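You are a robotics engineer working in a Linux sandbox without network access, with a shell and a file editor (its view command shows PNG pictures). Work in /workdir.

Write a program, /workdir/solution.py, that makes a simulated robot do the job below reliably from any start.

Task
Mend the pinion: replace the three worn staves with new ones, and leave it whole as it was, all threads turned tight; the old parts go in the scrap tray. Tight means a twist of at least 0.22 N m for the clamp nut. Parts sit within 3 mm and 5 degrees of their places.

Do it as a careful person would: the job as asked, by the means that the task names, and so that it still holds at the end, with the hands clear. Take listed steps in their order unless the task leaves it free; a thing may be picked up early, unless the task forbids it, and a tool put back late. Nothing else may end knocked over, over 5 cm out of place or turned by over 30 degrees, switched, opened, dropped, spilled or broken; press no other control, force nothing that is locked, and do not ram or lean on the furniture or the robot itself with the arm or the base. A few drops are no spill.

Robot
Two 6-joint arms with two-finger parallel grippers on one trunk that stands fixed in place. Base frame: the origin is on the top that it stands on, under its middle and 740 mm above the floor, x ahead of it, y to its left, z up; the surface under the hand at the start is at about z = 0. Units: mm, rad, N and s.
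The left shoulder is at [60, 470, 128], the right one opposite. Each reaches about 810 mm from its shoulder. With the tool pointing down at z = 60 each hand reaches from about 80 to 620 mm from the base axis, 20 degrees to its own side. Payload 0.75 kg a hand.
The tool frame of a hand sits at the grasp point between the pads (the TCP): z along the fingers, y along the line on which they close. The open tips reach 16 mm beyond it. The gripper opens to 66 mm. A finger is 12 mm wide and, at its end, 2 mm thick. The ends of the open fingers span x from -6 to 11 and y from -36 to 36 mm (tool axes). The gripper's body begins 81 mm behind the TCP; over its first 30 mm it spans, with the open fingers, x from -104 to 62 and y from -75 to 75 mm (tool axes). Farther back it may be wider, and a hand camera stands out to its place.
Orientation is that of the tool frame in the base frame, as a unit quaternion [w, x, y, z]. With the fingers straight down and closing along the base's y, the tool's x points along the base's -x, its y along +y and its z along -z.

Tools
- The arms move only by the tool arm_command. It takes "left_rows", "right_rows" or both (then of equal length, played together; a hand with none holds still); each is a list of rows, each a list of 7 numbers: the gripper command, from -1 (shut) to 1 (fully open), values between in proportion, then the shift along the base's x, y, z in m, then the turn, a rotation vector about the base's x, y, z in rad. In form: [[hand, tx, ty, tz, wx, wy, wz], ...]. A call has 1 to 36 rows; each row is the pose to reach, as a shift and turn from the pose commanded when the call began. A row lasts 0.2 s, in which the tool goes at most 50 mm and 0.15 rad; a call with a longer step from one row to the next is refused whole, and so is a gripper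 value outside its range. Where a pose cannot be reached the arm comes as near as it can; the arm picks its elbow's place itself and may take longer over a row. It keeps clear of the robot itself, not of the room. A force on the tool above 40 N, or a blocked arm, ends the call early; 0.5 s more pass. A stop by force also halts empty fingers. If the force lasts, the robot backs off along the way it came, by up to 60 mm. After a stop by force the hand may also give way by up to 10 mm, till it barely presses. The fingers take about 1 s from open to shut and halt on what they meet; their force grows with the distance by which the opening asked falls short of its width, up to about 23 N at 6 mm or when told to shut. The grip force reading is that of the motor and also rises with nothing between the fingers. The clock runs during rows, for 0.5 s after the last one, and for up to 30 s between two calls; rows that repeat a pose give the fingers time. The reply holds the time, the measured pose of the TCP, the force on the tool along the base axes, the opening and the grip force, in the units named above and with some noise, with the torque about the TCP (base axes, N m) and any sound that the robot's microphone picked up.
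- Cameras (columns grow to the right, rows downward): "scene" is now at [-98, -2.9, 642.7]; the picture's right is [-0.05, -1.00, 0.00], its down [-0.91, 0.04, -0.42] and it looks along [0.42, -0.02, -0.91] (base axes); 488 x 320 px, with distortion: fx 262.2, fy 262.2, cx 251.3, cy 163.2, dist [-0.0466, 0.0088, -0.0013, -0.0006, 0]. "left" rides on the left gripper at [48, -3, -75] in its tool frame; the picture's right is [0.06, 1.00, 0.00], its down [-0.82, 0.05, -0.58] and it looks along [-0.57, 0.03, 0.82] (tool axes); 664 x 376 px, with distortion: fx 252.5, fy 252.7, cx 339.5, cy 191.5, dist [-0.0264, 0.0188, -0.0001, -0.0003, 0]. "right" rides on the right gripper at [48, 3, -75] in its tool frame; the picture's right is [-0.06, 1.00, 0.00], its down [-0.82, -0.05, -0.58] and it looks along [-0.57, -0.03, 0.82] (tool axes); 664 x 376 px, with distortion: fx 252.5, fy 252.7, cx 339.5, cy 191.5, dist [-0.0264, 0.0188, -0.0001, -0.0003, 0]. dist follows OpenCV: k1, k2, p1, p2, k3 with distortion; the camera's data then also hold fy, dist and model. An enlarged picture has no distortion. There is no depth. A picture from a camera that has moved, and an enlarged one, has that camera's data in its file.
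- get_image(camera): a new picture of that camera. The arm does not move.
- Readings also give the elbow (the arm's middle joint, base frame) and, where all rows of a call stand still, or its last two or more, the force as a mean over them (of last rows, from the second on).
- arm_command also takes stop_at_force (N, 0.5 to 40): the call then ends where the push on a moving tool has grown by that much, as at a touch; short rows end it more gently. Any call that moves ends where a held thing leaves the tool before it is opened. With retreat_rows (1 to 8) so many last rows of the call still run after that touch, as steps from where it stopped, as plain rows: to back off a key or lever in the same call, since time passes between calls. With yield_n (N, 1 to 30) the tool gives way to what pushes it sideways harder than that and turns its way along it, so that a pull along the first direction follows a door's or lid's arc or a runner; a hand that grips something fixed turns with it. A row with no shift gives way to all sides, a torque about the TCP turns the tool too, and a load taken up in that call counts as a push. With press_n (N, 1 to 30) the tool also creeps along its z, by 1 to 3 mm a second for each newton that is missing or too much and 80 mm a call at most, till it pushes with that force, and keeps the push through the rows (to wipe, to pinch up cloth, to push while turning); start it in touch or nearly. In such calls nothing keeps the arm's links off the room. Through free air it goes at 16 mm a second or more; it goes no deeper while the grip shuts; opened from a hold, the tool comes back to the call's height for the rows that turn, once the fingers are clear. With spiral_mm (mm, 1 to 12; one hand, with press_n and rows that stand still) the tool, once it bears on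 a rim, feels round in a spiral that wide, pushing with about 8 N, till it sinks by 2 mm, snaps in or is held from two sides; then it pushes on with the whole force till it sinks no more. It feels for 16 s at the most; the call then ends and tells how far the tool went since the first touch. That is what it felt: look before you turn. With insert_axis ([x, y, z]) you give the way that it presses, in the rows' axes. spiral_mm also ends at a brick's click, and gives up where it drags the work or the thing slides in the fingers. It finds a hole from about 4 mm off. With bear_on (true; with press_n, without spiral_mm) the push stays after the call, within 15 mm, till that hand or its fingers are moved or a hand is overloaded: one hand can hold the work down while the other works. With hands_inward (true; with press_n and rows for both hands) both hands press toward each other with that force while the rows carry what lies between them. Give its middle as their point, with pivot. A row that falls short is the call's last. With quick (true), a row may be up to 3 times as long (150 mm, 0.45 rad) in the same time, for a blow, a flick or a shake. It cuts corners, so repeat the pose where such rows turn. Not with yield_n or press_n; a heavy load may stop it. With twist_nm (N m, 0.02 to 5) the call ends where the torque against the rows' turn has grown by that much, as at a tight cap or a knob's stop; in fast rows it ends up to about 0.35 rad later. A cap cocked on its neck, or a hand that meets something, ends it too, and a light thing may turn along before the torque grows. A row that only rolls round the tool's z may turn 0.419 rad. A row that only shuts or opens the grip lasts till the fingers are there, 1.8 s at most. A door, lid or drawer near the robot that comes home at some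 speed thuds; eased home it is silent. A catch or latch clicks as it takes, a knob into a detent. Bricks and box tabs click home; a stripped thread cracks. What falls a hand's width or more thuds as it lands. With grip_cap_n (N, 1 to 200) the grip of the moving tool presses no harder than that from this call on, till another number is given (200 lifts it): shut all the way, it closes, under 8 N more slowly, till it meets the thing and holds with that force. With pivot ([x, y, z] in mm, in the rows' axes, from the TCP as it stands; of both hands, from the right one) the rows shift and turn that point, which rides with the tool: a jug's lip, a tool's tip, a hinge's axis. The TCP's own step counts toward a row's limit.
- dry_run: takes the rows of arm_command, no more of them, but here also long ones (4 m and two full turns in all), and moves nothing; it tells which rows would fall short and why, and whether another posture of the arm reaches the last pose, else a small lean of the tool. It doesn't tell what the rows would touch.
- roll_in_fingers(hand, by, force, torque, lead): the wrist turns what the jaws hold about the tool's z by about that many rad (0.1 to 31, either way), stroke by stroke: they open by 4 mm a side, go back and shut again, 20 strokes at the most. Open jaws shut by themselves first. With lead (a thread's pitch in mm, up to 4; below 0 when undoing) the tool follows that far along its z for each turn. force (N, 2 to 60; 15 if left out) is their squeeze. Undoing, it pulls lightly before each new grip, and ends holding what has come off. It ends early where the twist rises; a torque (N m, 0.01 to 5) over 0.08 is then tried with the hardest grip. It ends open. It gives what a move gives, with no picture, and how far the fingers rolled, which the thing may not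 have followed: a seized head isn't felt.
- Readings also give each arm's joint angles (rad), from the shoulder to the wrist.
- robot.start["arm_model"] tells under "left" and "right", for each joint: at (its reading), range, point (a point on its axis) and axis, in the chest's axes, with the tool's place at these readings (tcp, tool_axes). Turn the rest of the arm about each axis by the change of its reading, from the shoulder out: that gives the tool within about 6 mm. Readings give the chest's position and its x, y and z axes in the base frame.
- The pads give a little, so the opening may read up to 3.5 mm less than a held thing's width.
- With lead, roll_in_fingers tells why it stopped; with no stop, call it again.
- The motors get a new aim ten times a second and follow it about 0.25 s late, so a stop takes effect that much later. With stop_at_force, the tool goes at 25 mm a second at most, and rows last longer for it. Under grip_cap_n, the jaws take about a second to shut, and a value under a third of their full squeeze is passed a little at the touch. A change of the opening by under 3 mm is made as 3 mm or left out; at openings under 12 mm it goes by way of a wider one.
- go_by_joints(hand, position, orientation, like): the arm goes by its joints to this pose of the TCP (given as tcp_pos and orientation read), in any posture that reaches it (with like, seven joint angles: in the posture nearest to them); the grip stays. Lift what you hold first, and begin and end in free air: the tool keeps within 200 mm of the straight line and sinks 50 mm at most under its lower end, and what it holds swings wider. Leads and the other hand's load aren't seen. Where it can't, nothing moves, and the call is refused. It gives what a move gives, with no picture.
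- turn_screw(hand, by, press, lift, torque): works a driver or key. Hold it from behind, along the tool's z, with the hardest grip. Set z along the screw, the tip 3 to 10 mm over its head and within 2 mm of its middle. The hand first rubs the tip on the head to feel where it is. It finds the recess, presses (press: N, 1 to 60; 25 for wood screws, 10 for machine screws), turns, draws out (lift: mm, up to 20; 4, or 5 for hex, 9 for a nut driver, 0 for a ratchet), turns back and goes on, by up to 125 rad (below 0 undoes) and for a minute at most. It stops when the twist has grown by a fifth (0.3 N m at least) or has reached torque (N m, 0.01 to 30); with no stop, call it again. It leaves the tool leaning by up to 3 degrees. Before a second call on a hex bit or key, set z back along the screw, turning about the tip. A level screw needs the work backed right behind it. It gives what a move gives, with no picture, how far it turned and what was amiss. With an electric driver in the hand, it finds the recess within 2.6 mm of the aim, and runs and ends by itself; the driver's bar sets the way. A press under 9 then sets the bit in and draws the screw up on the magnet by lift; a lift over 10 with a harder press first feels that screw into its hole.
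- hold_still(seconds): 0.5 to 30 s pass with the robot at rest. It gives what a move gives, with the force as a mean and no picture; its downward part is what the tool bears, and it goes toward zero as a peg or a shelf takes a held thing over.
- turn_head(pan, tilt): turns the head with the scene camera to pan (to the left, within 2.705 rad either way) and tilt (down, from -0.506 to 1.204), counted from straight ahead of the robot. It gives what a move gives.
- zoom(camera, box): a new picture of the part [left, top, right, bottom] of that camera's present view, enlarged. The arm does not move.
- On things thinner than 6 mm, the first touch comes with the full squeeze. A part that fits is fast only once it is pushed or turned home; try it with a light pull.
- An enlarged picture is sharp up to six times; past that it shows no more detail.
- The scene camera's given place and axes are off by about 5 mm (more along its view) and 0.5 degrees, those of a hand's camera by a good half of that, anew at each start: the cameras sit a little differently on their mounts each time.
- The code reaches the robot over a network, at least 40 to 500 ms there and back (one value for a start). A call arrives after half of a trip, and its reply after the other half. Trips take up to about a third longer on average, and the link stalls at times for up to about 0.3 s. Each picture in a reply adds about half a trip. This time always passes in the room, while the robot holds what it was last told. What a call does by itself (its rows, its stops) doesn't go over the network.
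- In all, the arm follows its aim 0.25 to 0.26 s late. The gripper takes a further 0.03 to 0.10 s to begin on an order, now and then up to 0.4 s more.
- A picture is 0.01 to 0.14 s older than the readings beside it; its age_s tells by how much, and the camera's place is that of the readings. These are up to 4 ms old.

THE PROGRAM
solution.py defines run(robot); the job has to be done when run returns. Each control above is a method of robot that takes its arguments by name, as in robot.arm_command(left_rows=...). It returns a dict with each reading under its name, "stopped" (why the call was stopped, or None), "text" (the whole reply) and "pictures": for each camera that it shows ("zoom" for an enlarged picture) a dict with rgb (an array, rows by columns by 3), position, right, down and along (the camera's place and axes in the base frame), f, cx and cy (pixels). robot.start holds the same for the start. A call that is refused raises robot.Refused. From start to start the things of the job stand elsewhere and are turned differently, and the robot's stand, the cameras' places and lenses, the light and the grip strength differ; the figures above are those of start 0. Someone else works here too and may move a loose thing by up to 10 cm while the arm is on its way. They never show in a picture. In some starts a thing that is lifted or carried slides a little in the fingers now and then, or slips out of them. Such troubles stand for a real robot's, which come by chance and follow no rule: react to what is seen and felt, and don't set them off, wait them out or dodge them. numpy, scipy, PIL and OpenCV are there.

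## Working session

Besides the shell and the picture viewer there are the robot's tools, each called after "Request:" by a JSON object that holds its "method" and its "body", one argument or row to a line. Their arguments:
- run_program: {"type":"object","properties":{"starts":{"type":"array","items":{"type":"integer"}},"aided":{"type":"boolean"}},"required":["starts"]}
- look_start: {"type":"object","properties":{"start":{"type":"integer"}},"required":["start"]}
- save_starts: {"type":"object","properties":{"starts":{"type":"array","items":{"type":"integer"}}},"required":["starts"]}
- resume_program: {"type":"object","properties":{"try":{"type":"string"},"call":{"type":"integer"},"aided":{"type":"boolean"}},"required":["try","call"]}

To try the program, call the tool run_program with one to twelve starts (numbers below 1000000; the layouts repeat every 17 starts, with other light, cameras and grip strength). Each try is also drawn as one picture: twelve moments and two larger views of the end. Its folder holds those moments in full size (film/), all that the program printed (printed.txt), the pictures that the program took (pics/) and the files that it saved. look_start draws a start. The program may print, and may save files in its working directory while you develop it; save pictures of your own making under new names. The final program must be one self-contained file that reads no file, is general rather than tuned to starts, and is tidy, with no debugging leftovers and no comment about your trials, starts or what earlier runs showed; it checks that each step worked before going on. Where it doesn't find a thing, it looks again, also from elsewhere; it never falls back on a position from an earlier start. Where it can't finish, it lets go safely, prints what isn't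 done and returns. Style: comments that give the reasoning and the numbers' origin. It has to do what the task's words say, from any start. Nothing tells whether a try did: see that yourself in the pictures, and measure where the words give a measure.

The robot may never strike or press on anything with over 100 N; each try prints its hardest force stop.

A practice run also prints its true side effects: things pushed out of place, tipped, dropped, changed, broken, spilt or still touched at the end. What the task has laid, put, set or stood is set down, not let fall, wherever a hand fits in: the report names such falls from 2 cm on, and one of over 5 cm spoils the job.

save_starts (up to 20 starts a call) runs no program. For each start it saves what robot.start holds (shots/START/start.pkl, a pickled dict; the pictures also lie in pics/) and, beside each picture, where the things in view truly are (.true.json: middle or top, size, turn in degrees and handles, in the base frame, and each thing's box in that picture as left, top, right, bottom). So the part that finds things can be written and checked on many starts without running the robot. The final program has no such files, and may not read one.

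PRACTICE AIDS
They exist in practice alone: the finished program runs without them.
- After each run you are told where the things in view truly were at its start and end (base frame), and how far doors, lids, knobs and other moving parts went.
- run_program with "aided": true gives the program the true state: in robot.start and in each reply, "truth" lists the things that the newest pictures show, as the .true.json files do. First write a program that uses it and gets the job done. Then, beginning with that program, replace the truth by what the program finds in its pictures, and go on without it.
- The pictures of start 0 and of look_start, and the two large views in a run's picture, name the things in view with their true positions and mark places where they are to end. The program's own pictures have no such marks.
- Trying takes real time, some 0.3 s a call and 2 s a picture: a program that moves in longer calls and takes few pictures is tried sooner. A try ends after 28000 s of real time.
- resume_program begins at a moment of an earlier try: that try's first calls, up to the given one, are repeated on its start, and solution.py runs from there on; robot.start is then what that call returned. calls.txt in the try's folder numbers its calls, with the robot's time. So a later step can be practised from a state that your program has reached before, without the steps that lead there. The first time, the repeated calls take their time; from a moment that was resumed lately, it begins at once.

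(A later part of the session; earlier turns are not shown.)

```bash
cd /workdir; cat dev/src/00_head.py dev/src/10_view.py
```

```text
"""Mend the lantern pinion: nut off, top disc off, three worn staves out, three new ones in, disc and nut back.

Units are mm and rad, in the base frame. The arms read their pose some degrees wrong and stick in their joints, so
each arm is first calibrated against the top disc's holes, and each fit is made from a close look with a hand camera.
"""
import copy

import cv2
import numpy as np
from scipy import ndimage
from scipy.optimize import least_squares
from scipy.spatial import ConvexHull
from scipy.spatial.transform import Rotation

X, Y, Z = np.eye(3)
DOWN = np.diag([-1.0, 1.0, -1.0])       # the tool's axes with the fingers straight down


class Trouble(Exception):
    """A step that could not be made to work; its text says why."""


class Mishap(Trouble):
    """One try at a step went wrong; the step may be tried again."""


def unit(v):
    v = np.asarray(v, float)
    return v / np.maximum(np.linalg.norm(v, axis=-1, keepdims=True), 1e-12)


def turn(rotvec):
    return Rotation.from_rotvec(rotvec).as_matrix()


def rotvec(matrix):
    return Rotation.from_matrix(matrix).as_rotvec()


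def heading(angle):
    return np.array([np.cos(angle), np.sin(angle), 0.0])


def bearing(v):
    return np.arctan2(v[1], v[0])


def wrap(angle, period=2 * np.pi):
    return (angle + period / 2) % period - period / 2


def at_height(point, z):
    return np.array([point[0], point[1], z], float)


def gap(a, b):
    """Distance between two points, seen from above."""
    return np.hypot(a[0] - b[0], a[1] - b[1])


def hand_axes(side, lean=0.0):
    """Tool axes with the camera's side (tool x) toward the bearing `side`, the wrist leaning that way by `lean`."""
    return turn(Z * (side + np.pi)) @ turn(-Y * lean) @ DOWN


def with_point_at(place, rot, point):
    """The tool's pose with axes `rot` that brings `point` (tool frame) to `place`."""
    return place - rot @ point, rot


def yaw_of(rot):
    return bearing(rot[:, 0])


def tilt_of(rot):
    return np.arccos(np.clip(rot[2, 2], -1, 1))


def upright(axis):
    """The least rotation that turns `axis` into the vertical."""
    cross = np.cross(unit(axis), Z)
    return turn(unit(cross) * np.arctan2(np.linalg.norm(cross), unit(axis)[2]))


# ---------------------------------------------------------------------------------------------------------------
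# Pictures, and fitting outlines to them

RED = np.array([1.0, 0.0, 0.0])         # wood against iron, holes and fingers differs most in red
GREY = np.array([-1.0, 0.5, 0.5])       # steel against wood; a shadow, which dims all colours alike, gives none
ANY = np.zeros(3)                       # for edges whose colours depend on the light or on what lies behind
ORIGIN, LEVEL = np.zeros(3), np.eye(3)
SEEN = 0.5                              # the share of an outline that must show: 0.7 or more does, by chance under 0.4


class View:
    """A picture with its camera's place `eye` and axes `rot` (columns: right, down, along)."""

    def __init__(self, picture):
        self.rgb = picture['rgb'].astype(np.float32)
        self.soft = cv2.GaussianBlur(self.rgb, (0, 0), 0.8) + 8    # the 8 keeps grain in the dark from counting
        self.eye = np.array(picture['position'], float)
        self.rot = Rotation.from_matrix(np.array([picture[k] for k in ('right', 'down', 'along')]).T).as_matrix()
        self.focal = np.array([picture['f'], picture.get('fy', picture['f'])], float)
        self.centre = np.array([picture['cx'], picture['cy']], float)
        self.dist = np.array(picture.get('dist', np.zeros(5)), float)
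        self.clear = np.ones(self.rgb.shape[:2], np.float32)       # 0 where something known is in the way
        self.clear[:3] = self.clear[-3:] = self.clear[:, :3] = self.clear[:, -3:] = 0

    def placed(self, eye, rot):
        view = copy.copy(self)
        view.eye, view.rot = eye, rot
        return view

    def pixels(self, points):
        p = (np.asarray(points, float) - self.eye) @ self.rot
        depth = np.maximum(p[..., 2], 1e-3)
        x, y = p[..., 0] / depth, p[..., 1] / depth
        k1, k2, p1, p2, k3 = self.dist
        r = np.minimum(x * x + y * y, 4.0)      # the lens formula only holds within the picture
        g = 1 + k1 * r + k2 * r * r + k3 * r ** 3
        bent = [x * g + 2 * p1 * x * y + p2 * (r + 2 * x * x), y * g + p1 * (r + 2 * y * y) + 2 * p2 * x * y]
        return np.stack(bent, -1) * self.focal + self.centre

    def ray(self, pixel):
        lens = np.array([[self.focal[0], 0, self.centre[0]], [0, self.focal[1], self.centre[1]], [0, 0, 1]])
        x, y = cv2.undistortPoints(np.array([[pixel]], float), lens, self.dist)[0, 0]
        return unit(self.rot @ [x, y, 1.0])

    def on_level(self, pixel, z):
        ray = self.ray(pixel)
        return self.eye + ray * (z - self.eye[2]) / ray[2]

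    def scale(self, point):
        """Pixels to the mm at that point."""
        return self.focal[0] / ((point - self.eye) @ self.rot[:, 2])

    def box(self, point, zoom):
        """The part of this picture to ask for, to have it enlarged about a point."""
        size = np.array(self.rgb.shape[1::-1])
        half = np.round(size / zoom / 2)
        middle = np.clip(np.round(self.pixels(point)), half, size - half)
        return [int(v) for v in (*(middle - half), *(middle + half))]

    def hide(self, points, margin=2.0):
        """Mark the convex body with these corners, grown by `margin` pixels, as in the way."""
        if np.all((points - self.eye) @ self.rot[:, 2] > 0):
            hull = cv2.convexHull(np.clip(self.pixels(points), -2e4, 2e4).astype(np.int32))
            cv2.fillConvexPoly(self.clear, hull, 0)
            cv2.polylines(self.clear, [hull], True, 0, int(2 * margin))

    def colours(self, points):
        """The colours at those of the points that are in sight."""
        uv = self.pixels(points)
        return sample(self.soft, uv)[sample(self.clear, uv) > 0.5]


def sample(image, uv):
    """Bilinear look-up at the pixels uv[..., (column, row)]."""
    rows, columns = image.shape[:2]
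    u, v = np.clip(uv[..., 0], 0, columns - 1.001), np.clip(uv[..., 1], 0, rows - 1.001)
    i, j = v.astype(int), u.astype(int)
    a, b = v - i, u - j
    if image.ndim == 3:
        a, b = a[..., None], b[..., None]
    return (1 - a) * ((1 - b) * image[i, j] + b * image[i, j + 1]) + \
        a * ((1 - b) * image[i + 1, j] + b * image[i + 1, j + 1])


# An outline is an array with a row for each edge point: its place, the edge's direction, the direction across the
# edge, and the colour that fades in that direction (zero where any change of colour is to count).

def outline(points, along, across, colour):
    points = np.asarray(points, float)
    parts = [np.broadcast_to(part, points.shape) for part in (points, along, across, colour)]
    return np.stack(parts, 1)


def line_edge(a, b, across, colour, count):
    a, b = np.array(a, float), np.array(b, float)
    return outline(a + (b - a) * ((np.arange(count) + 0.5) / count)[:, None], unit(b - a), across, colour)


def arc_edge(centre, radius, colour, count, middle=0.0, span=2 * np.pi):
    """A level arc about the bearing `middle`; the colour fades outward."""
    angle = middle + span * ((np.arange(count) + 0.5) / count - 0.5)
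    out = np.stack([np.cos(angle), np.sin(angle), 0 * angle], 1)
    return outline(np.array(centre, float) + radius * out, np.cross(Z, out), out, colour)


def side_edges(foot, radius, low, high, eye, colour, count):
    """The two lines that bound an upright cylinder as seen from `eye`."""
    toward, spread = bearing(eye - foot), np.arccos(min(radius / max(gap(eye, foot), 1e-6), 1.0))
    outs = heading(toward + spread), heading(toward - spread)
    return np.vstack([line_edge(at_height(foot + radius * o, low), at_height(foot + radius * o, high), o, colour, count)
                      for o in outs])


def behind_posts(points, eye, posts):
    """Which points are hidden from `eye` by upright cylinders (foot, radius, low, high)."""
    hidden = np.zeros(len(points), bool)
    ray = eye - points
    flat = np.maximum(np.sum(ray[:, :2] ** 2, 1), 1e-9)
    for foot, radius, low, high in posts:
        nearest = np.sum((foot - points)[:, :2] * ray[:, :2], 1) / flat
        miss = np.sum((points + nearest[:, None] * ray - foot)[:, :2] ** 2, 1)
        half = np.sqrt(np.maximum(radius ** 2 - miss, 0) / flat)
        first, last = np.maximum(nearest - half, 0), np.minimum(nearest + half, 1)
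        heights = points[:, 2:] + ray[:, 2:] * np.stack([first, last], 1)
        hidden |= (last > first) & (heights.max(1) > low) & (heights.min(1) < high)
    return hidden


class Solid:
    """A convex body given by its corners, with an edge point for every 1.5 mm."""

    def __init__(self, corners):
        hull = ConvexHull(corners)
        self.planes, edges, faces = np.unique(hull.equations.round(6), axis=0), [], []
        for i, neighbours in enumerate(hull.neighbors):
            for j in neighbours[neighbours > i]:
                a, b = hull.points[np.intersect1d(hull.simplices[i], hull.simplices[j])]
                normals = hull.equations[[i, j], :3]
                if normals[0] @ normals[1] < 0.999:
                    edges.append(line_edge(a, b, normals.sum(0), ANY, int(np.ceil(np.linalg.norm(b - a) / 1.5))))
                    faces += [normals] * len(edges[-1])
        self.edges, self.faces = np.vstack(edges), np.array(faces)

    def shown(self, eye):
        """Its silhouette and those creases that face the eye."""
        facing = np.sum(self.faces * (eye - self.edges[:, :1]), 2) > 0
        sharp = np.sum(self.faces[:, 0] * self.faces[:, 1], 1) < 0.85
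        return self.edges[facing.any(1) & (sharp | ~facing.all(1))]

    def hides(self, points, eye):
        height = points @ self.planes[:, :3].T + self.planes[:, 3] + 0.2      # 0.2 spares its own edges
        rate = (eye - points) @ self.planes[:, :3].T + 1e-9
        crossing = -height / rate
        return np.where(rate < 0, crossing, 0).max(1).clip(0) < np.where(rate > 0, crossing, 1).min(1)


def in_picture(view, edges):
    """The pixels of an outline, and the unit steps across it."""
    uv = view.pixels(edges[:, 0])
    along = view.pixels(edges[:, 0] + 0.05 * edges[:, 1]) - uv
    across = unit(np.stack([along[:, 1], -along[:, 0]], 1))
    facing = np.sum((view.pixels(edges[:, 0] + 0.05 * edges[:, 2]) - uv) * across, 1)
    return uv, across * np.where(facing < 0, -1, 1)[:, None]


def contrast(inner, outer, level, colour):
    """How much the colour changes from inner to outer, as a share of `level`."""
    change = (inner - outer) / level
    return np.where(np.any(colour != 0, -1), np.sum(change * colour, -1), np.sqrt(np.mean(change ** 2, -1)))


def nearest_edges(view, uv, across, colour, reach):
    """For each point, how far across the outline the picture's edge lies, and how strong it is."""
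    steps = np.arange(-reach - 1.5, reach + 1.6, 0.5)
    strip = sample(view.soft, uv[:, None] + steps[:, None] * across[:, None])
    slope = contrast(strip[:, :-2], strip[:, 2:], strip.mean(1, keepdims=True), colour[:, None])
    steps = steps[1:-1]
    k = np.argmax((slope * np.exp(-0.5 * (steps / reach) ** 2))[:, 1:-1], 1) + 1
    before, peak, after = (slope[np.arange(len(k)), k + i] for i in (-1, 0, 1))
    between = np.clip(0.5 * (before - after) / np.minimum(before - 2 * peak + after, -1e-9), -1, 1)
    return steps[k] + 0.5 * between, np.where(np.abs(between) < 1, peak, 0)


class Fit:
    """The pose (`pos`, `rot`) of a thing, fitted so that its outline lies on the edges in one view or several.

    shape(eye) gives the outline in the thing's own frame as seen from `eye`, and which of its points are hidden.
    `doubt` is how far the first guess may be off (three shifts, three turns), and `reach` how far edges are sought.
    Afterwards `share` is the part of the outline in sight that found its edge, and `count` the number of its points.
    """

    def __init__(self, views, shape, pos, rot, doubt, reach):
        doubt = np.array(doubt, float)
        self.pos, self.rot = pos, rot
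        # Pixels within which an edge counts as met: the outlines are only true to some 0.3 mm, and the places of
        # several views to 1 mm.
        scale = views[0].scale(self.pos)
        near = max(0.9, scale * (0.3 if len(views) == 1 else 1.3))
        for stage in (1.0, 0.6, 0.35, 0.2, 0.0, 0.0):
            width = max(2 * near, stage * reach * scale)
            rows, offsets, found = map(np.concatenate, zip(*(self.measure(view, shape, width) for view in views)))
            rows = rows * doubt
            away = np.r_[self.pos - pos, rotvec(self.rot @ rot.T)] / doubt
            step = np.zeros(6)
            for narrow in (2, 3, 4, 6):     # ever less weight for edges that belong to something else
                # Edges are good to 0.15 px, but neighbours err alike, so each is counted as 0.5 px.
                weights = found / (1 + ((offsets - rows @ step) * narrow / width) ** 2) ** 2 / 0.5 ** 2
                normal = (rows.T * weights) @ rows + np.eye(6)
                step = np.linalg.solve(normal, (rows.T * weights) @ offsets - away)
            self.pos, self.rot = self.pos + (step * doubt)[:3], turn((step * doubt)[3:]) @ self.rot
        self.count = int(np.sum(found & (np.abs(offsets - rows @ step) < near)))
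        self.share = self.count / max(len(found), 1)

    def measure(self, view, shape, reach):
        edges = posed(view, shape, self.pos, self.rot)
        edges = edges[sample(view.clear, view.pixels(edges[:, 0])) > 0.5]
        uv, across = in_picture(view, edges)
        offsets, strength = nearest_edges(view, uv, across, edges[:, 3], reach)
        by_shift = np.stack([np.sum((view.pixels(edges[:, 0] + 0.01 * a) - uv) * across, 1) / 0.01
                             for a in (X, Y, Z)], 1)
        rows = np.hstack([by_shift, np.cross(edges[:, 0] - self.pos, by_shift)])
        return rows, offsets, strength > 0.02


def posed(view, shape, pos, rot):
    """The unhidden part of a shape's outline, in the view's frame."""
    edges, hidden = shape(rot.T @ (view.eye - pos))
    edges = edges[~hidden].copy()
    edges[:, :3] = edges[:, :3] @ rot.T
    edges[:, 0] += pos
    return edges


def about(shape, point):
    """The same shape, told about another of its points."""
    def moved(eye):
        edges, hidden = shape(eye + point)
        return edges - [point, ORIGIN, ORIGIN, ORIGIN], hidden
    return moved


def edge_maps(view, colour, slack):
    """For 16 directions, how well an edge across which `colour` fades that way shows within `slack` pixels."""
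    logs = np.log(view.soft)
    by_u, by_v = (cv2.Sobel(logs, -1, *order, scale=-1 / 4) for order in ((1, 0), (0, 1)))
    if colour.any():
        by_u, by_v = by_u @ colour.astype(np.float32), by_v @ colour.astype(np.float32)
    slopes = [np.float32(np.cos(a)) * by_u + np.float32(np.sin(a)) * by_v for a in np.arange(16) * np.pi / 8]
    if not colour.any():
        slopes = [np.sqrt(np.mean(slope ** 2, 2)) for slope in slopes[:8]] * 2
    spot = cv2.getStructuringElement(cv2.MORPH_ELLIPSE, (2 * int(slack) + 1,) * 2)
    # Capped, so that a few very sharp edges can't outvote many faint ones.
    maps = [np.clip(slopes[i] - 1.5 * np.abs(slopes[i - 4]), 0, 0.12) * view.clear for i in range(16)]
    return np.array([cv2.GaussianBlur(cv2.dilate(m, spot), (0, 0), slack / 2) for m in maps])


def locate(view, shape, pos, rot, doubt, reach, angles=(0.0,), axis=Z, across=(X, Y)):
    """The best Fit of a shape that lies up to `reach` mm `across` from `pos`, turned about `axis` by one of `angles`."""
    step = max(1.5, reach / 16)
    steps = np.arange(-int(reach / step), int(reach / step) + 1) * step
    shifts = steps[:, None, None] * across[0] + steps[:, None] * across[1]
    maps, scores = {}, []
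    for angle in angles:
        edges = posed(view, shape, pos, turn(angle * axis) @ rot)
        edges = edges[::1 + len(edges) // 150]
        way = np.round(bearing(in_picture(view, edges)[1].T) * 8 / np.pi).astype(int) % 16
        uv = np.clip(view.pixels(edges[:, 0] + shifts[:, :, None]) + 0.5, 0, np.array(view.clear.shape[::-1]) - 1)
        uv, score = uv.astype(int), 0
        for colour in set(map(tuple, edges[:, 3])):
            if colour not in maps:
                maps[colour] = edge_maps(view, np.array(colour), max(1.0, 0.7 * step * view.scale(pos)))
            own = np.all(edges[:, 3] == colour, 1)
            score = score + maps[colour][way[own], uv[:, :, own, 1], uv[:, :, own, 0]].sum(2) / len(edges)
        scores.append(score)
    scores = np.array(scores)
    peaks = sorted(map(tuple, np.argwhere(scores == ndimage.maximum_filter(scores, 3))), key=lambda p: -scores[p])
    return max((Fit([view], shape, pos + shifts[i, j], turn(angles[k] * axis) @ rot, doubt, 1.5 * step)
                for k, i, j in peaks[:6]), key=lambda fit: fit.count)


class Plan:
    """A view redrawn as a map of the level `z` around `middle`, `half` mm each way, `step` mm to the cell."""

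    def __init__(self, view, middle, half, z, step=2.0):
        self.step = step
        x, y = (middle[i] + np.arange(-half[i], half[i] + step / 2, step) for i in (0, 1))
        self.points = np.stack(np.broadcast_arrays(x[:, None], y, float(z)), -1)
        uv = view.pixels(self.points)
        self.known = sample(view.clear, uv) > 0.5
        self.logs = np.log(sample(view.soft, uv)).astype(np.float32)

    def unlike_wood(self):
        """0 for the bench, rising to 1 for what is grey or green. Red over green doesn't change in a shadow."""
        redness = self.logs[..., 0] - self.logs[..., 1]
        wood = np.percentile(redness[self.known], 65)       # most of any view is bench, and that is the reddest
        return np.clip((wood - redness - 0.05) / 0.25, 0, 1)

    def dark_spots(self):
        """Up to 1 for what is under 22 mm across and darker than all around it."""
        red = self.logs[..., 0]
        return np.clip((ndimage.grey_closing(red, int(22 / self.step)) - red) / 0.3, 0, 1)

    def leave_out(self, point, radius):
        self.known &= np.linalg.norm((self.points - point)[..., :2], axis=-1) > radius

    def match(self, feature, stamp, size, angles, count=1):
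        """The best places for a stamp, as (score, place, angle).

        stamp(x, y) is above 0 on the thing and below 0 around it; the score is the feature's mean on it less 1.5
        times that around it, so that a corner of something larger scores low. Unknown cells count a little against.
        """
        cells = np.arange(-int(size / self.step), int(size / self.step) + 1) * self.step
        known = self.known.astype(np.float32)
        scores = []
        for angle in angles:
            c, s = np.cos(angle), np.sin(angle)
            pattern = stamp(c * cells[:, None] + s * cells, c * cells - s * cells[:, None])
            means = []
            for part, unknown in ((pattern > 0, 0.0), (pattern < 0, 0.6)):
                kernel = (part / part.sum()).astype(np.float32)
                total, share = (cv2.filter2D(image, -1, kernel, borderType=cv2.BORDER_CONSTANT)
                                for image in (feature.astype(np.float32) * known, known))
                means.append((total + 0.1 * unknown) / (share + 0.1))
            scores.append(means[0] - 1.5 * means[1])
        best, which = np.max(scores, 0), np.argmax(scores, 0)
        peaks = np.argwhere(best == ndimage.maximum_filter(best, int(size / self.step)))
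        peaks = sorted(map(tuple, peaks), key=lambda cell: -best[cell])[:count]
        return [(best[cell], self.points[cell], angles[which[cell]]) for cell in peaks]


def block(length, width, border):
    """The stamp of an oblong thing."""
    def stamp(x, y):
        outside = np.maximum(np.abs(x) - length / 2, np.abs(y) - width / 2)
        return (outside < 0) * 1.0 - ((outside > 2) & (outside < border))
    return stamp
```

```bash
cd /workdir; cat dev/src/20_parts.py dev/src/25_room.py
```

```text
# ---------------------------------------------------------------------------------------------------------------
# The parts. Sizes were measured in enlarged pictures; heights named _Z are above the bench.

RING = 50.0                             # the eight staves stand on this radius
STAVE_L, STAVE_R, TENON_L, TENON_R = 96.0, 10.0, 10.0, 6.0
SEAT_Z, FOOT_Z, DISC_Z = 38.0, 28.0, 114.0          # the lower disc's face; a stave's lower tip; the top disc's underside
DISC_R, DISC_THICK, HOLE_R = 68.5, 15.0, 6.5        # a disc's wooden face, within its iron band
HUB_R, HUB_TOP, SQUARE = 20.0, 38.0, 22.6           # the top disc's hub, from the disc's underside, and its hole
NUT_Z, STUD_Z = 152.0, 164.0            # the nut's base when it is home; the tip of the thread
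PITCH = 1.75
RACK, RACK_BAR = (180.0, 80.0), (180.0, 44.0)       # its foot, and the bar on that which has the holes
RACK_TOP_Z, RACK_PITCH = 16.0, 60.0
TRAY, TRAY_RIM_Z, TRAY_FLOOR_Z = (170.0, 130.0), 35.0, 4.0


def hole_place(k):
    return RING * heading(k * np.pi / 4)


def disc_shape(eye):
    """The top disc about the middle of its underside: its rim and its holes."""
    face = DISC_THICK * Z
    edges = np.vstack([arc_edge(face, DISC_R, RED, 120)] +
                      [arc_edge(face + hole_place(k), HOLE_R, -RED, 20) for k in range(8)])
    return edges, behind_posts(edges[:, 0], eye, [(ORIGIN, HUB_R + 1, 0, HUB_TOP + 12)])


def bare_disc_shape(eye):
    """The same without the nut, when the square hole in its hub shows as well."""
    edges, hidden = disc_shape(eye)
    sides = [line_edge(HUB_TOP * Z + SQUARE / 2 * (out - along), HUB_TOP * Z + SQUARE / 2 * (out + along), out, -RED, 14)
             for out, along in ((X, Y), (-X, Y), (Y, X), (-Y, X))]
    return np.vstack([edges] + sides), np.r_[hidden, np.zeros(4 * 14, bool)]


def blind_holes(view, pos, rot):
    """One of the four holes that face the square's sides doesn't show on the disc's face, which tells its way round.

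    Gives the numbers of those that may be that one: more than one if the fingers are in the way.
    """
    change = {}
    for k in (0, 2, 4, 6):
        inner, outer = (view.colours(pos + arc_edge(hole_place(k) + DISC_THICK * Z, r, ANY, 24)[:, 0] @ rot.T)
                        for r in (HOLE_R - 1.5, HOLE_R + 2))
        if len(inner) == len(outer) == 24:
            change[k] = np.mean(contrast(inner, outer, (inner + outer) / 2, ANY))
    return [k for k in change if change[k] < 0.4 * max(change.values())] or [k for k in (0, 2, 4, 6) if k not in change]


def holes_stamp(x, y):
    angle = wrap(np.arctan2(y, x), np.pi / 4)
    away = np.hypot(np.hypot(x, y) * np.cos(angle) - RING, np.hypot(x, y) * np.sin(angle))
    return (away < HOLE_R - 1) * 1.0 - ((away > HOLE_R + 3) & (away < 16))


WING = [(8.3, 11.7), (17.2, 24.8), (23.5, 24.8), (26.8, 21.5), (26.8, 12.3), (16.4, 3), (8.3, 3)]   # radius, height
NUT = [Solid([r * heading(a) + z * Z for r, z in ((18, 0), (18, 3), (9.9, 12)) for a in np.arange(24) * np.pi / 12]),
       *(Solid([(s * r, y, z) for r, z in WING for y in (-2.3, 2.3)]) for s in (-1, 1))]


def nut_shape(eye):
    """The wing nut about the middle of its base, wings along x."""
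    edges = np.vstack([solid.shown(eye) for solid in NUT] + [arc_edge(12 * Z, 5.8, ANY, 30)])
    return edges, np.any([solid.hides(edges[:, 0], eye) for solid in NUT], 0)


def oblong_edges(size, z, colour, corner=0.0):
    """The sides of a level oblong, but for that much at each corner; the colour fades outward."""
    return np.vstack([line_edge(z * Z + out * a / 2 - along * (b / 2 - corner),
                                z * Z + out * a / 2 + along * (b / 2 - corner), out, colour, 30)
                      for out, along, (a, b) in ((X, Y, size), (-X, Y, size), (Y, X, size[::-1]), (-Y, X, size[::-1]))])


def tray_shape(eye):
    """The straight parts of the tray's rim, about the middle of its underside."""
    edges = oblong_edges(TRAY, TRAY_RIM_Z, GREY, 15)
    return edges, np.zeros(len(edges), bool)


def stave_posts(foot):
    return [(foot, STAVE_R, foot[2] + TENON_L, foot[2] + STAVE_L - TENON_L), (foot, TENON_R, foot[2], foot[2] + STAVE_L)]


def stave_edges(foot, eye):
    """An upright stave's outline, without the middle of its sides, which wear has narrowed on the old ones."""
    low, high, toward = foot[2] + TENON_L, foot[2] + STAVE_L - TENON_L, bearing(eye - foot)
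    return np.vstack([side_edges(foot, STAVE_R, low, low + 20, eye, ANY, 8),
                      side_edges(foot, STAVE_R, high - 20, high, eye, ANY, 10),
                      arc_edge(at_height(foot, low + 0.3), STAVE_R - 0.1, ANY, 14, toward, 2.8),
                      arc_edge(at_height(foot, high), STAVE_R - 0.4, ANY, 14, toward, 2.8),
                      arc_edge(at_height(foot, high - 0.3), STAVE_R - 0.2, ANY, 14, toward + np.pi, 2.8),
                      arc_edge(at_height(foot, high), TENON_R, ANY, 10, toward, 2.8),
                      side_edges(foot, TENON_R, high, high + 7, eye, ANY, 4),
                      arc_edge(at_height(foot, foot[2] + STAVE_L), 4.0, ANY, 16)])


def in_shadow_of(posts, edges, eye):
    """Which edge points the posts hide; they are taken a little thin so as to spare their own edges."""
    return behind_posts(edges[:, 0], eye, [(foot, r - 0.6, low + 0.3, high - 0.3) for foot, r, low, high in posts])


def stave_shape(eye):
    """One stave about its lower tip."""
    edges = stave_edges(ORIGIN, eye)
    return edges, in_shadow_of(stave_posts(ORIGIN), edges, eye)


def middle_shape(eye):
    """One stave about its middle."""
    return about(stave_shape, STAVE_L / 2 * Z)(eye)


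# ---------------------------------------------------------------------------------------------------------------
# The hand's shape, and the room it needs

WIDEST = 66.0                           # the fingers' full opening
PAD_X, TIP_Z = 3.5, 16.0                # the pads' middle lies beside the roll axis; the tips lie beyond the TCP
PADS = np.array([PAD_X, 0.0, TIP_Z / 2])            # the middle of the part of the pads that does the holding


def box(xs, ys, zs):
    return np.array([(x, y, z) for x in xs for y in ys for z in zs], float)


def finger_outline(width):
    """The fingertips' edges in the tool frame, as measured in the hand cameras' pictures."""
    edges = []
    for s in (-1, 1):
        y = s * width / 2
        edges += [line_edge([7, y, TIP_Z], [1, y, TIP_Z], s * Y, RED, 10),
                  line_edge([-1.6, y, 13], [-7.8, y, -24], s * Y, RED, 16),
                  line_edge([9.4, y + s * 2.9, 13], [13.8, y + s * 20.8, -16], -s * Y - Z, RED, 16)]
    edges = np.vstack(edges)
    return edges, np.zeros(len(edges), bool)


def finger_bodies(width):
    """The fingers as convex bodies in the tool frame, as measured with the other hand's camera."""
    finger = np.vstack([box((-1.5, 9), (0, 2), [TIP_Z]), box((-16, 20), (0, 21), [-24]),
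                        box((-27, 29), (6, 26), [-54]), box((-20, 22), (8, 26), [-78])])
    return [finger * [1, s, 1] + [0, s * width / 2, 0] for s in (-1, 1)]


# The gripper's housing with the camera, the fingers' rail, and the wrist.
HAND = [box((-104, 70), (-24, 24), (-74, -130)), box((-40, 40), (-75, 75), (-72, -112)),
        box((-40, 40), (-40, 40), (-112, -240))]


def post_points(posts):
    """Points on the surface of upright cylinders (foot, radius, low, high)."""
    return np.vstack([arc_edge(at_height(foot, z), radius, ANY, 10 + int(radius / 3))[:, 0]
                      for foot, radius, low, high in posts for z in np.arange(high, low, -max(8, radius / 2))])


class Room:
    """Tells how far the hand, or other convex bodies that ride on it, stay from points on what stands about."""

    def __init__(self, bodies, points):
        self.planes, self.points = [ConvexHull(body).equations for body in bodies], points

    def at(self, pos, rot):
        local = (self.points - pos) @ rot
        return min((local @ planes[:, :3].T + planes[:, 3]).max(1).min() for planes in self.planes)
```

```bash
cd /workdir; cat dev/src/30_arm.py
```

```text
# ---------------------------------------------------------------------------------------------------------------
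# The arms

JOINTS = [0, 1, 3, 4, 5, 6]             # the third of the seven readings belongs to no joint
WRIST = 200.0                           # from the TCP back to the wrist's joint
# Measured by bringing the joints to the same aims from either side, all over the workspace: shoulder and elbow hang
# behind their aims by HANG for each mm of the wrist's lever about them, and each joint sticks within a band that
# widens with that load. Allowing for both brings the hand within about 1 mm of its target instead of 15.
HANG = np.array([0, 4.3, 3.4, 0, 0, 0]) * 1e-5
STICK, STICK_PER_HANG = np.array([5.3, 1.9, 2.0, 1.7, 1.1, 4.8]) * 1e-3, 0.52
MAST_ROOM = 200.0                       # this far from the head's mast the hand can turn and lean any way


class Arm:
    """One arm, steered by its joints. `pos` and `rot` are the TCP's pose as calibrated.

    Of the joints' angles, `joints` are those read, `goal` those wanted, and `aim` those asked for to get them.
    """

    def __init__(self, robot, side):
        self.robot, self.side = robot, side
        start = robot.start
        model = start['arm_model'][side]
        self.chest = np.array(start['chest position'])
        self.rest, self.points, self.limits = (np.array(model[k], float)[JOINTS] for k in ('at', 'point', 'range'))
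        self.axes = unit(np.array(model['axis'])[JOINTS])
        self.rest_pos = np.array(model['tcp'])
        self.rest_rot = Rotation.from_matrix(np.array(model['tool_axes']).T).as_matrix()
        self.shoulder = self.chest + self.points[1]
        self.zeros, self.shift = np.zeros(6), np.zeros(3)       # the joints' and the base's errors
        self.bias = np.zeros(6)                                 # what they hang beyond HANG, as under a load
        self.opening = WIDEST
        self.held = self.left_at = None                         # the pose in the hand of what it holds; where it left it
        self.read(start)
        self.aim, self.goal, self.astray = self.joints, self.joints, True
        self.lens = View(start['pictures'][side])
        self.eye, self.eye_rot = self.in_hand(self.lens.eye, self.lens.rot)
        self.mount = self.eye, self.eye_rot

    # Kinematics

    def chain(self, joints):
        """The TCP's place and axes at these joint angles, and its Jacobian."""
        rot, pos, points, axes = np.eye(3), self.chest, [], []
        turns = turn(self.axes * (joints - self.rest)[:, None])
        for point, axis, own in zip(self.points, self.axes, turns):
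            points.append(pos + rot @ point)
            axes.append(rot @ axis)
            pos, rot = pos + rot @ (point - own @ point), rot @ own
        tcp, axes = pos + rot @ self.rest_pos, np.array(axes)
        return tcp, rot @ self.rest_rot, np.vstack([np.cross(axes, tcp - np.array(points)).T, axes.T])

    def pose(self, joints):
        pos, rot, _ = self.chain(joints + self.zeros)
        return pos + self.shift, rot

    def in_hand(self, pos, rot):
        """A pose in the base frame, told in the tool frame."""
        return self.rot.T @ (pos - self.pos), self.rot.T @ rot

    def in_base(self, pos, rot):
        return self.pos + self.rot @ pos, self.rot @ rot

    def solve(self, pos, rot, near=None, spare=0.0):
        """The joint readings for that pose, elbow up; None if it is out of reach or within `spare` of a limit."""
        if np.linalg.norm(pos - WRIST * rot[:, 2] - self.shoulder) > 620:       # upper arm and forearm together
            return None
        if near is None:
            swing = bearing(pos - self.shoulder) - bearing(self.points[4] - self.points[1])
            near = np.array([self.rest[0] + wrap(swing) * self.axes[0, 2], 0.2, 1.3, 0.0, 1.5, 0.0])
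            left = rot @ self.pose(near)[1].T
            near[5] = bearing(left[:, 0]) * self.chain(near)[2][5, 5]
        joints = near.copy()
        for _ in range(30):
            now, axes, jacobian = self.chain(joints + self.zeros)
            error = np.r_[pos - self.shift - now, rotvec(rot @ axes.T)]
            step = np.linalg.lstsq(jacobian, error, rcond=None)[0]
            joints += step * min(1.0, 0.3 / max(np.abs(step).max(), 1e-12))
            if np.abs(step).max() < 1e-4:
                joints[5] = wrap(joints[5])
                # The elbow is kept 0.3 rad from straight, where the arm would lose its hold on the distance.
                low, high = self.limits[:, 0] + [0, 0, 0.27, 0, 0, 0] + spare, self.limits[:, 1] - spare
                return joints if np.all((low < joints) & (joints < high)) else None
        return None

    def reaches(self, pos, rot, spare=0.1):
        return self.solve(pos, rot, spare=spare) is not None

    def within_reach(self, pos, rot, about=None):
        """The pose, with the wrist leaning toward the shoulder about the TCP or a given point as far as need be."""
        about = pos if about is None else about
        axis = np.cross(Z, heading(bearing(self.shoulder - pos)))
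        for lean in turn(axis * np.arange(0, 0.9, 0.05)[:, None]):
            if self.reaches(about + lean @ (pos - about), lean @ rot, 0.05):
                return about + lean @ (pos - about), lean @ rot
        raise Mishap(f'the {self.side} arm cannot reach {np.round(pos)}')

    def way_up(self, pos, rot, height):
        """Poses that lead from this one straight up to `height`, and there away from the mast."""
        height = max(height, pos[2])
        places = [at_height(pos, z) for z in np.linspace(pos[2], height, 2 + int((height - pos[2]) / 25))[1:]]
        if gap(pos, ORIGIN) < MAST_ROOM:
            places.append(at_height(MAST_ROOM * heading(bearing(pos)), height))
        return [self.within_reach(place, rot) for place in places]

    # Moving

    def read(self, reply):
        """Take a reply's readings. The angles come rounded to 0.1 degree, so the TCP's place refines them."""
        joints = np.array(reply[self.side + '_joint angles'])[JOINTS]
        tcp, _, jacobian = self.chain(joints)
        lever = jacobian[:3]
        trust = np.eye(3) * (0.15 / 6e-4) ** 2      # the place's noise over the angles' noise
        self.joints = joints + lever.T @ np.linalg.solve(lever @ lever.T + trust, reply[self.side + '_tcp_pos'] - tcp)
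        self.pos, self.rot = self.pose(self.joints)
        self.width = reply[self.side + '_width']
        self.torque = np.array(reply[self.side + '_wrist_torque'])
        self.reply = reply

    def aim_for(self, goal, way=0.0):
        """The aim that brings the joints to `goal` when each comes in that way round (1 or -1), or keeps them there."""
        _, axes, jacobian = self.chain(goal)
        hang = HANG * (jacobian[2] - WRIST * np.cross(jacobian[3:].T, axes[:, 2])[:, 2])
        return goal + hang + self.bias + way * (STICK + STICK_PER_HANG * np.abs(hang))

    def play(self, aims, **limits):
        """Send the joints through these aims, one a row."""
        grip = 2 * self.opening / WIDEST - 1
        for first in range(0, len(aims), 36):
            part = aims[first:first + 36]
            pos, rot, _ = self.chain(self.aim)
            rows, twist = [], np.zeros(3)
            for aim in part:
                there, axes, _ = self.chain(aim)
                short = rotvec(axes @ rot.T)        # past a half turn the vector must go on growing, not flip
                twist = min((short, short - 2 * np.pi * unit(short)), key=lambda v: np.linalg.norm(v - twist))
                rows.append([float(v) for v in (grip, *((there - pos) / 1000), *twist)])
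            self.read(self.robot.arm_command(**{self.side + '_rows': rows}, **limits))
            self.aim, stopped = part[-1], self.reply['stopped']
            if stopped:
                # The robot has then set an aim of its own, which is only roughly known until the next `jump`.
                self.aim, self.astray = self.joints if 'measured' in stopped else self.aim_for(self.joints), True
            if stopped or self.held and self.empty():
                self.goal = 2 * self.aim - self.aim_for(self.aim)
                raise Mishap(f'the {self.side} arm was stopped: {stopped or "it lost its hold"}')

    def follow(self, goals, **limits):
        """Lead the joints through these angles. At the end they are left in the middle of their bands."""
        aims, way, mark = [], np.zeros(6), self.goal
        for goal in goals:
            moved = np.abs(goal - mark) > 5e-4
            way, mark = np.where(moved, np.sign(goal - mark), way), np.where(moved, goal, mark)
            aims.append(self.aim_for(goal, way))
        self.play(aims + aims[-1:] * 2 + [self.aim_for(goals[-1])], **limits)      # the arm trails by over a row
        self.goal = goals[-1]

    def empty(self):
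        """Whether the fingers have shut on nothing. The thinnest that they hold, a tenon, reads 10 mm."""
        return self.width < 6

    def jump(self, pos, rot):
        """Let the robot itself bring the hand to a pose in free air; afterwards its aim is known exactly."""
        goal = self.solve(pos, rot)
        aim = self.aim_for(goal)
        there, axes, _ = self.chain(aim)
        quaternion = np.roll(Rotation.from_matrix(axes).as_quat(), 1)
        self.read(self.robot.go_by_joints(hand=self.side, position=there.tolist(), orientation=quaternion.tolist(),
                                          like=np.insert(aim, 2, 0.0).tolist()))
        self.aim, self.goal, self.astray = aim, goal, False

    def target(self):
        """The pose in which the arm would come to rest with nothing in its way."""
        return self.pose(self.goal)

    def line(self, pos, rot, step=10.0, pivot=ORIGIN):
        """The joint angles that take the point `pivot` (tool frame) straight on to that pose, `step` mm a row."""
        pos0, rot0 = self.target()
        twist = rotvec(rot @ rot0.T)
        a, b = pos0 + rot0 @ pivot, pos + rot @ pivot
        length = max(np.linalg.norm(b - a), np.linalg.norm(pos - pos0))
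        count = int(np.ceil(max(length / step, np.linalg.norm(twist) / min(0.1, step / 100), 1e-6)))
        goals = [self.goal]
        for share in np.arange(1, count + 1) / count:
            axes = turn(twist * share) @ rot0
            goals.append(self.solve(a + (b - a) * share - axes @ pivot, axes, goals[-1], -0.05))
            if goals[-1] is None or np.abs(goals[-1] - goals[-2]).max() > 1.0:
                raise Mishap(f'the {self.side} arm cannot reach {np.round(pos)}')
        return goals[1:]

    def glide(self, pos, rot, step=10.0, pivot=ORIGIN):
        self.follow(self.line(pos, rot, step, pivot))

    def swing(self, *poses):
        """Take the TCP briskly through poses in free air. The hand turns as its joints do, which spares their ends."""
        joints, goals = self.goal, []
        for pos, rot in poses:
            begin, goal = self.pose(joints)[0], self.solve(pos, rot)
            if goal is None:
                raise Mishap(f'the {self.side} arm cannot reach {np.round(pos)}')
            axes = [self.pose(joints + (goal - joints) * s)[1] for s in np.linspace(0, 1, 9)]
            angle = 8 * max(np.linalg.norm(rotvec(b @ a.T)) for a, b in zip(axes, axes[1:]))
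            count = int(np.ceil(max(np.linalg.norm(pos - begin) / 28, angle / 0.11, 1e-6)))
            if count > 1:
                goals += goals[-1:] * 2         # or the arm would cut the corner
            for share in np.arange(1, count + 1) / count:
                between = joints + (goal - joints) * share
                goals.append(self.solve(begin + (pos - begin) * share, self.pose(between)[1], between, -0.25))
                if goals[-1] is None:
                    raise Mishap(f'the {self.side} arm finds no way to {np.round(pos)}')
            if count > 1:
                goals += goals[-1:]
            joints = goal
        self.follow(goals)

    def travel(self, pos, rot, height):
        """Up to `height`, across, and down to the pose."""
        up = self.way_up(*self.target(), height)
        if self.astray:
            self.swing(*up)
            self.jump(*up[-1])
            up = []
        self.swing(*up, *self.way_up(pos, rot, height)[::-1], (pos, rot))

    def place(self, pos, rot, within=1.0, point=ORIGIN, tries=4):
        """Bring the hand to rest in free air, with `point` (tool frame) that near its place.

        Each joint comes in the way round that it will go on when the hand sinks, so what it misses now, which is
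        learnt, holds for that move as well.
        """
        for attempt in range(tries):
            goals = self.line(pos, rot)
            sinking = -np.linalg.pinv(self.chain(goals[-1])[2])[:, 2]
            back = 6e-3 * np.where(np.abs(sinking) > 2e-4, np.sign(sinking), [1, 1, 1, -1, 1, 1])
            self.follow([goal - back for goal in goals] + [goals[-1] - back * share for share in (1, 0.5, 0)])
            self.learn((self.goal - self.joints) * (0.6 if attempt else 1.0))   # later misses are mostly chance
            miss = self.pos + self.rot @ point - pos - rot @ point
            if np.linalg.norm(miss * [1, 1, 0.5]) < within:
                break

    def learn(self, bias):
        self.bias, self.goal = self.bias + bias, self.goal - bias

    def lift(self, by, step=10.0):
        pos, rot = self.target()
        self.glide(pos + by * Z, rot, step)

    def lower(self, pos, rot, step=4.0):
        self.glide(pos, rot, step)
        if self.lag()[2] > 5:
            raise Mishap(f'something is in the way of the {self.side} hand')

    def jiggle(self, radius=1.5):
        """Move round in a small circle, which lets a chamfer that the hand presses on take hold."""
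        steps = np.linalg.pinv(self.chain(self.goal)[2])[:, :3]
        self.follow([self.goal + steps @ heading(a) * radius for a in np.arange(13) * np.pi / 4] + [self.goal])

    def roll(self, by, **limits):
        """Turn the hand about its own axis, anticlockwise as seen from above."""
        count = int(np.ceil(abs(by) / 0.3 + 1e-6))
        step = np.eye(6)[5] * by / count * np.sign(self.chain(self.goal)[2][5, 5])
        self.follow([self.goal + step * i for i in (0.3, *range(1, count + 1))], **limits)

    def creep(self, by):
        """Roll by one small step and keep up the push; gives the torque about the vertical."""
        way = np.eye(6)[5] * np.sign(by * self.chain(self.goal)[2][5, 5])
        self.goal = self.goal + way * abs(by)
        self.play([self.aim_for(self.goal, way)])
        return self.torque[2]

    def twist(self, by, about):
        """Turn the hand that way about the vertical through a point."""
        parts = int(np.ceil(abs(by) / 2))
        for _ in range(parts):
            pos, rot = self.target()
            self.glide(about + turn(by / parts * Z) @ (pos - about), turn(by / parts * Z) @ rot, pivot=rot.T @ (about - pos))

    def lag(self):
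        """How far the hand is held off its target; each mm stands for about 2.5 N."""
        return self.pos - self.target()[0]

    def ease(self):
        """Take off the push against whatever bears the hand."""
        self.lift(self.lag()[2] - 1.0, 2.0)

    def touch(self, most):
        """Sink by up to `most` mm until something bears the hand, then take the weight off again."""
        free = self.lag()[2]
        for _ in range(int(most / 2.5)):
            self.lift(-2.5, 1.25)
            if self.lag()[2] - free > 4.0:      # more than the joints' sticking can account for
                self.ease()
                return True
        return False

    def wait(self, seconds):
        self.read(self.robot.hold_still(seconds=seconds))

    def fingers(self, opening):
        """Open or shut the fingers in place; 0 grips with the full force."""
        if self.held:
            self.learn(-self.bias)      # the load is gone
            self.left_at = self.in_base(*self.held)[0]
        self.opening, self.held = opening, None
        self.play([self.aim] * (3 + int(abs(opening - self.width) / 12)))       # some 13 mm a row, begun late

    def seize(self, pos, rot, width):
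        """Shut the fingers on a thing of that width which has this pose."""
        self.fingers(0)
        if abs(self.width - width) > 3:
            raise Mishap(f'the fingers shut to {self.width:.0f} mm, not to {width:.0f}')
        pos, rot = self.in_hand(pos, rot)
        self.held = pos * [1, 0, 1], rot        # the pads have centred it

    def holding_at(self, place, rot):
        """The tool's pose, close to the axes `rot`, in which the held thing stands upright at `place`."""
        return with_point_at(place, upright(rot @ self.held[1][:, 2]) @ rot, self.held[0])

    # Looking

    def look(self, around=None, zoom=2.5):
        """A picture from the hand's camera, enlarged about a point if one is given, with the fingers masked."""
        camera = self.in_base(self.eye, self.eye_rot)
        if around is None:
            picture = self.robot.get_image(camera=self.side)['pictures'][self.side]
        else:
            part = self.lens.placed(*camera).box(around, zoom)
            picture = self.robot.zoom(camera=self.side, box=part)['pictures']['zoom']
        view = View(picture).placed(*camera)
        for body in finger_bodies(self.width):
            view.hide(self.pos + body @ self.rot.T, view.focal[0] / 80)
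        return view

    def see_held(self, view, shape):
        """Find how the held thing lies now. It may have slid down by up to 20 mm; it swivels only if it was pushed."""
        pos, rot = self.held
        point, view = rot.T @ (PADS - pos), view.placed(self.eye, self.eye_rot)
        fits = []
        for swivels in ([0.0], np.arange(-12, 13) * 0.04):
            fits.append(locate(view, about(shape, point), PADS - 6 * self.rot[2], rot, [2, 1, 3, 0.02, 0.012, 0.02], 18,
                               swivels, Y, (X, Z)))
            if fits[0].share > 0.65:
                break
        fit = max(fits, key=lambda fit: fit.share)
        if fit.share < SEEN:
            raise Mishap('the part does not show in the hand')
        self.held = fit.pos - fit.rot @ point, fit.rot

    def find_fingers(self):
        """Find where the camera truly sits on the hand (up to 7 mm from its given place) from the fingertips."""
        def shape(eye):
            return finger_outline(self.width)
        reply = self.robot.zoom(camera=self.side, box=self.lens.placed(*self.mount).box(10 * Z, 1.7))
        view = View(reply['pictures']['zoom']).placed(*self.mount)
        fit = max((locate(view, shape, view.rot[:, 2] * depth, LEVEL, [4, 4, 4] + [0.003] * 3, 12, across=view.rot.T)
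                   for depth in (-5, 0, 5)), key=lambda fit: fit.count)
        if fit.share < 0.7:
            return False
        self.mount = self.eye, self.eye_rot = fit.rot.T @ (view.eye - fit.pos), fit.rot.T @ view.rot
        return True

    def calibrate(self, sightings, pos, rot):
        """Solve the arm's errors from sightings of a thing that truly has the pose (pos, rot).

        A sighting holds the joints' readings and the thing's pose in the camera's frame. Unknown are the joints'
        zeros, a shift of the base that takes up the scene camera's error, and what is left of the hand camera's.
        Returns the largest miss that remains, in mm.
        """
        # How large each of these errors runs: the wrist's joints are the worst.
        usual = np.r_[0.02, 0.01, 0.012, 0.04, 0.04, 0.04, 5, 5, 0.7, [0.4] * 3, [0.004] * 3]
        noise = np.r_[[0.35] * 3, [0.003] * 3]

        def take(errors):
            self.zeros, self.shift = errors[:6], errors[6:9]
            self.eye, self.eye_rot = self.mount[0] + errors[9:12], turn(errors[12:]) @ self.mount[1]
            misses = []
            for joints, seen_pos, seen_rot in sightings:
                tcp, axes = self.pose(joints)
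                misses.append(np.r_[tcp + axes @ (self.eye + self.eye_rot @ seen_pos) - pos,
                                    rotvec(axes @ self.eye_rot @ seen_rot @ rot.T)])
            return np.array(misses)

        solved = least_squares(lambda e: np.r_[(take(e * usual) / noise).ravel(), e], np.zeros(15)).x * usual
        worst = np.linalg.norm(take(solved)[:, :3], axis=1).max()
        self.read(self.reply)
        return worst
```

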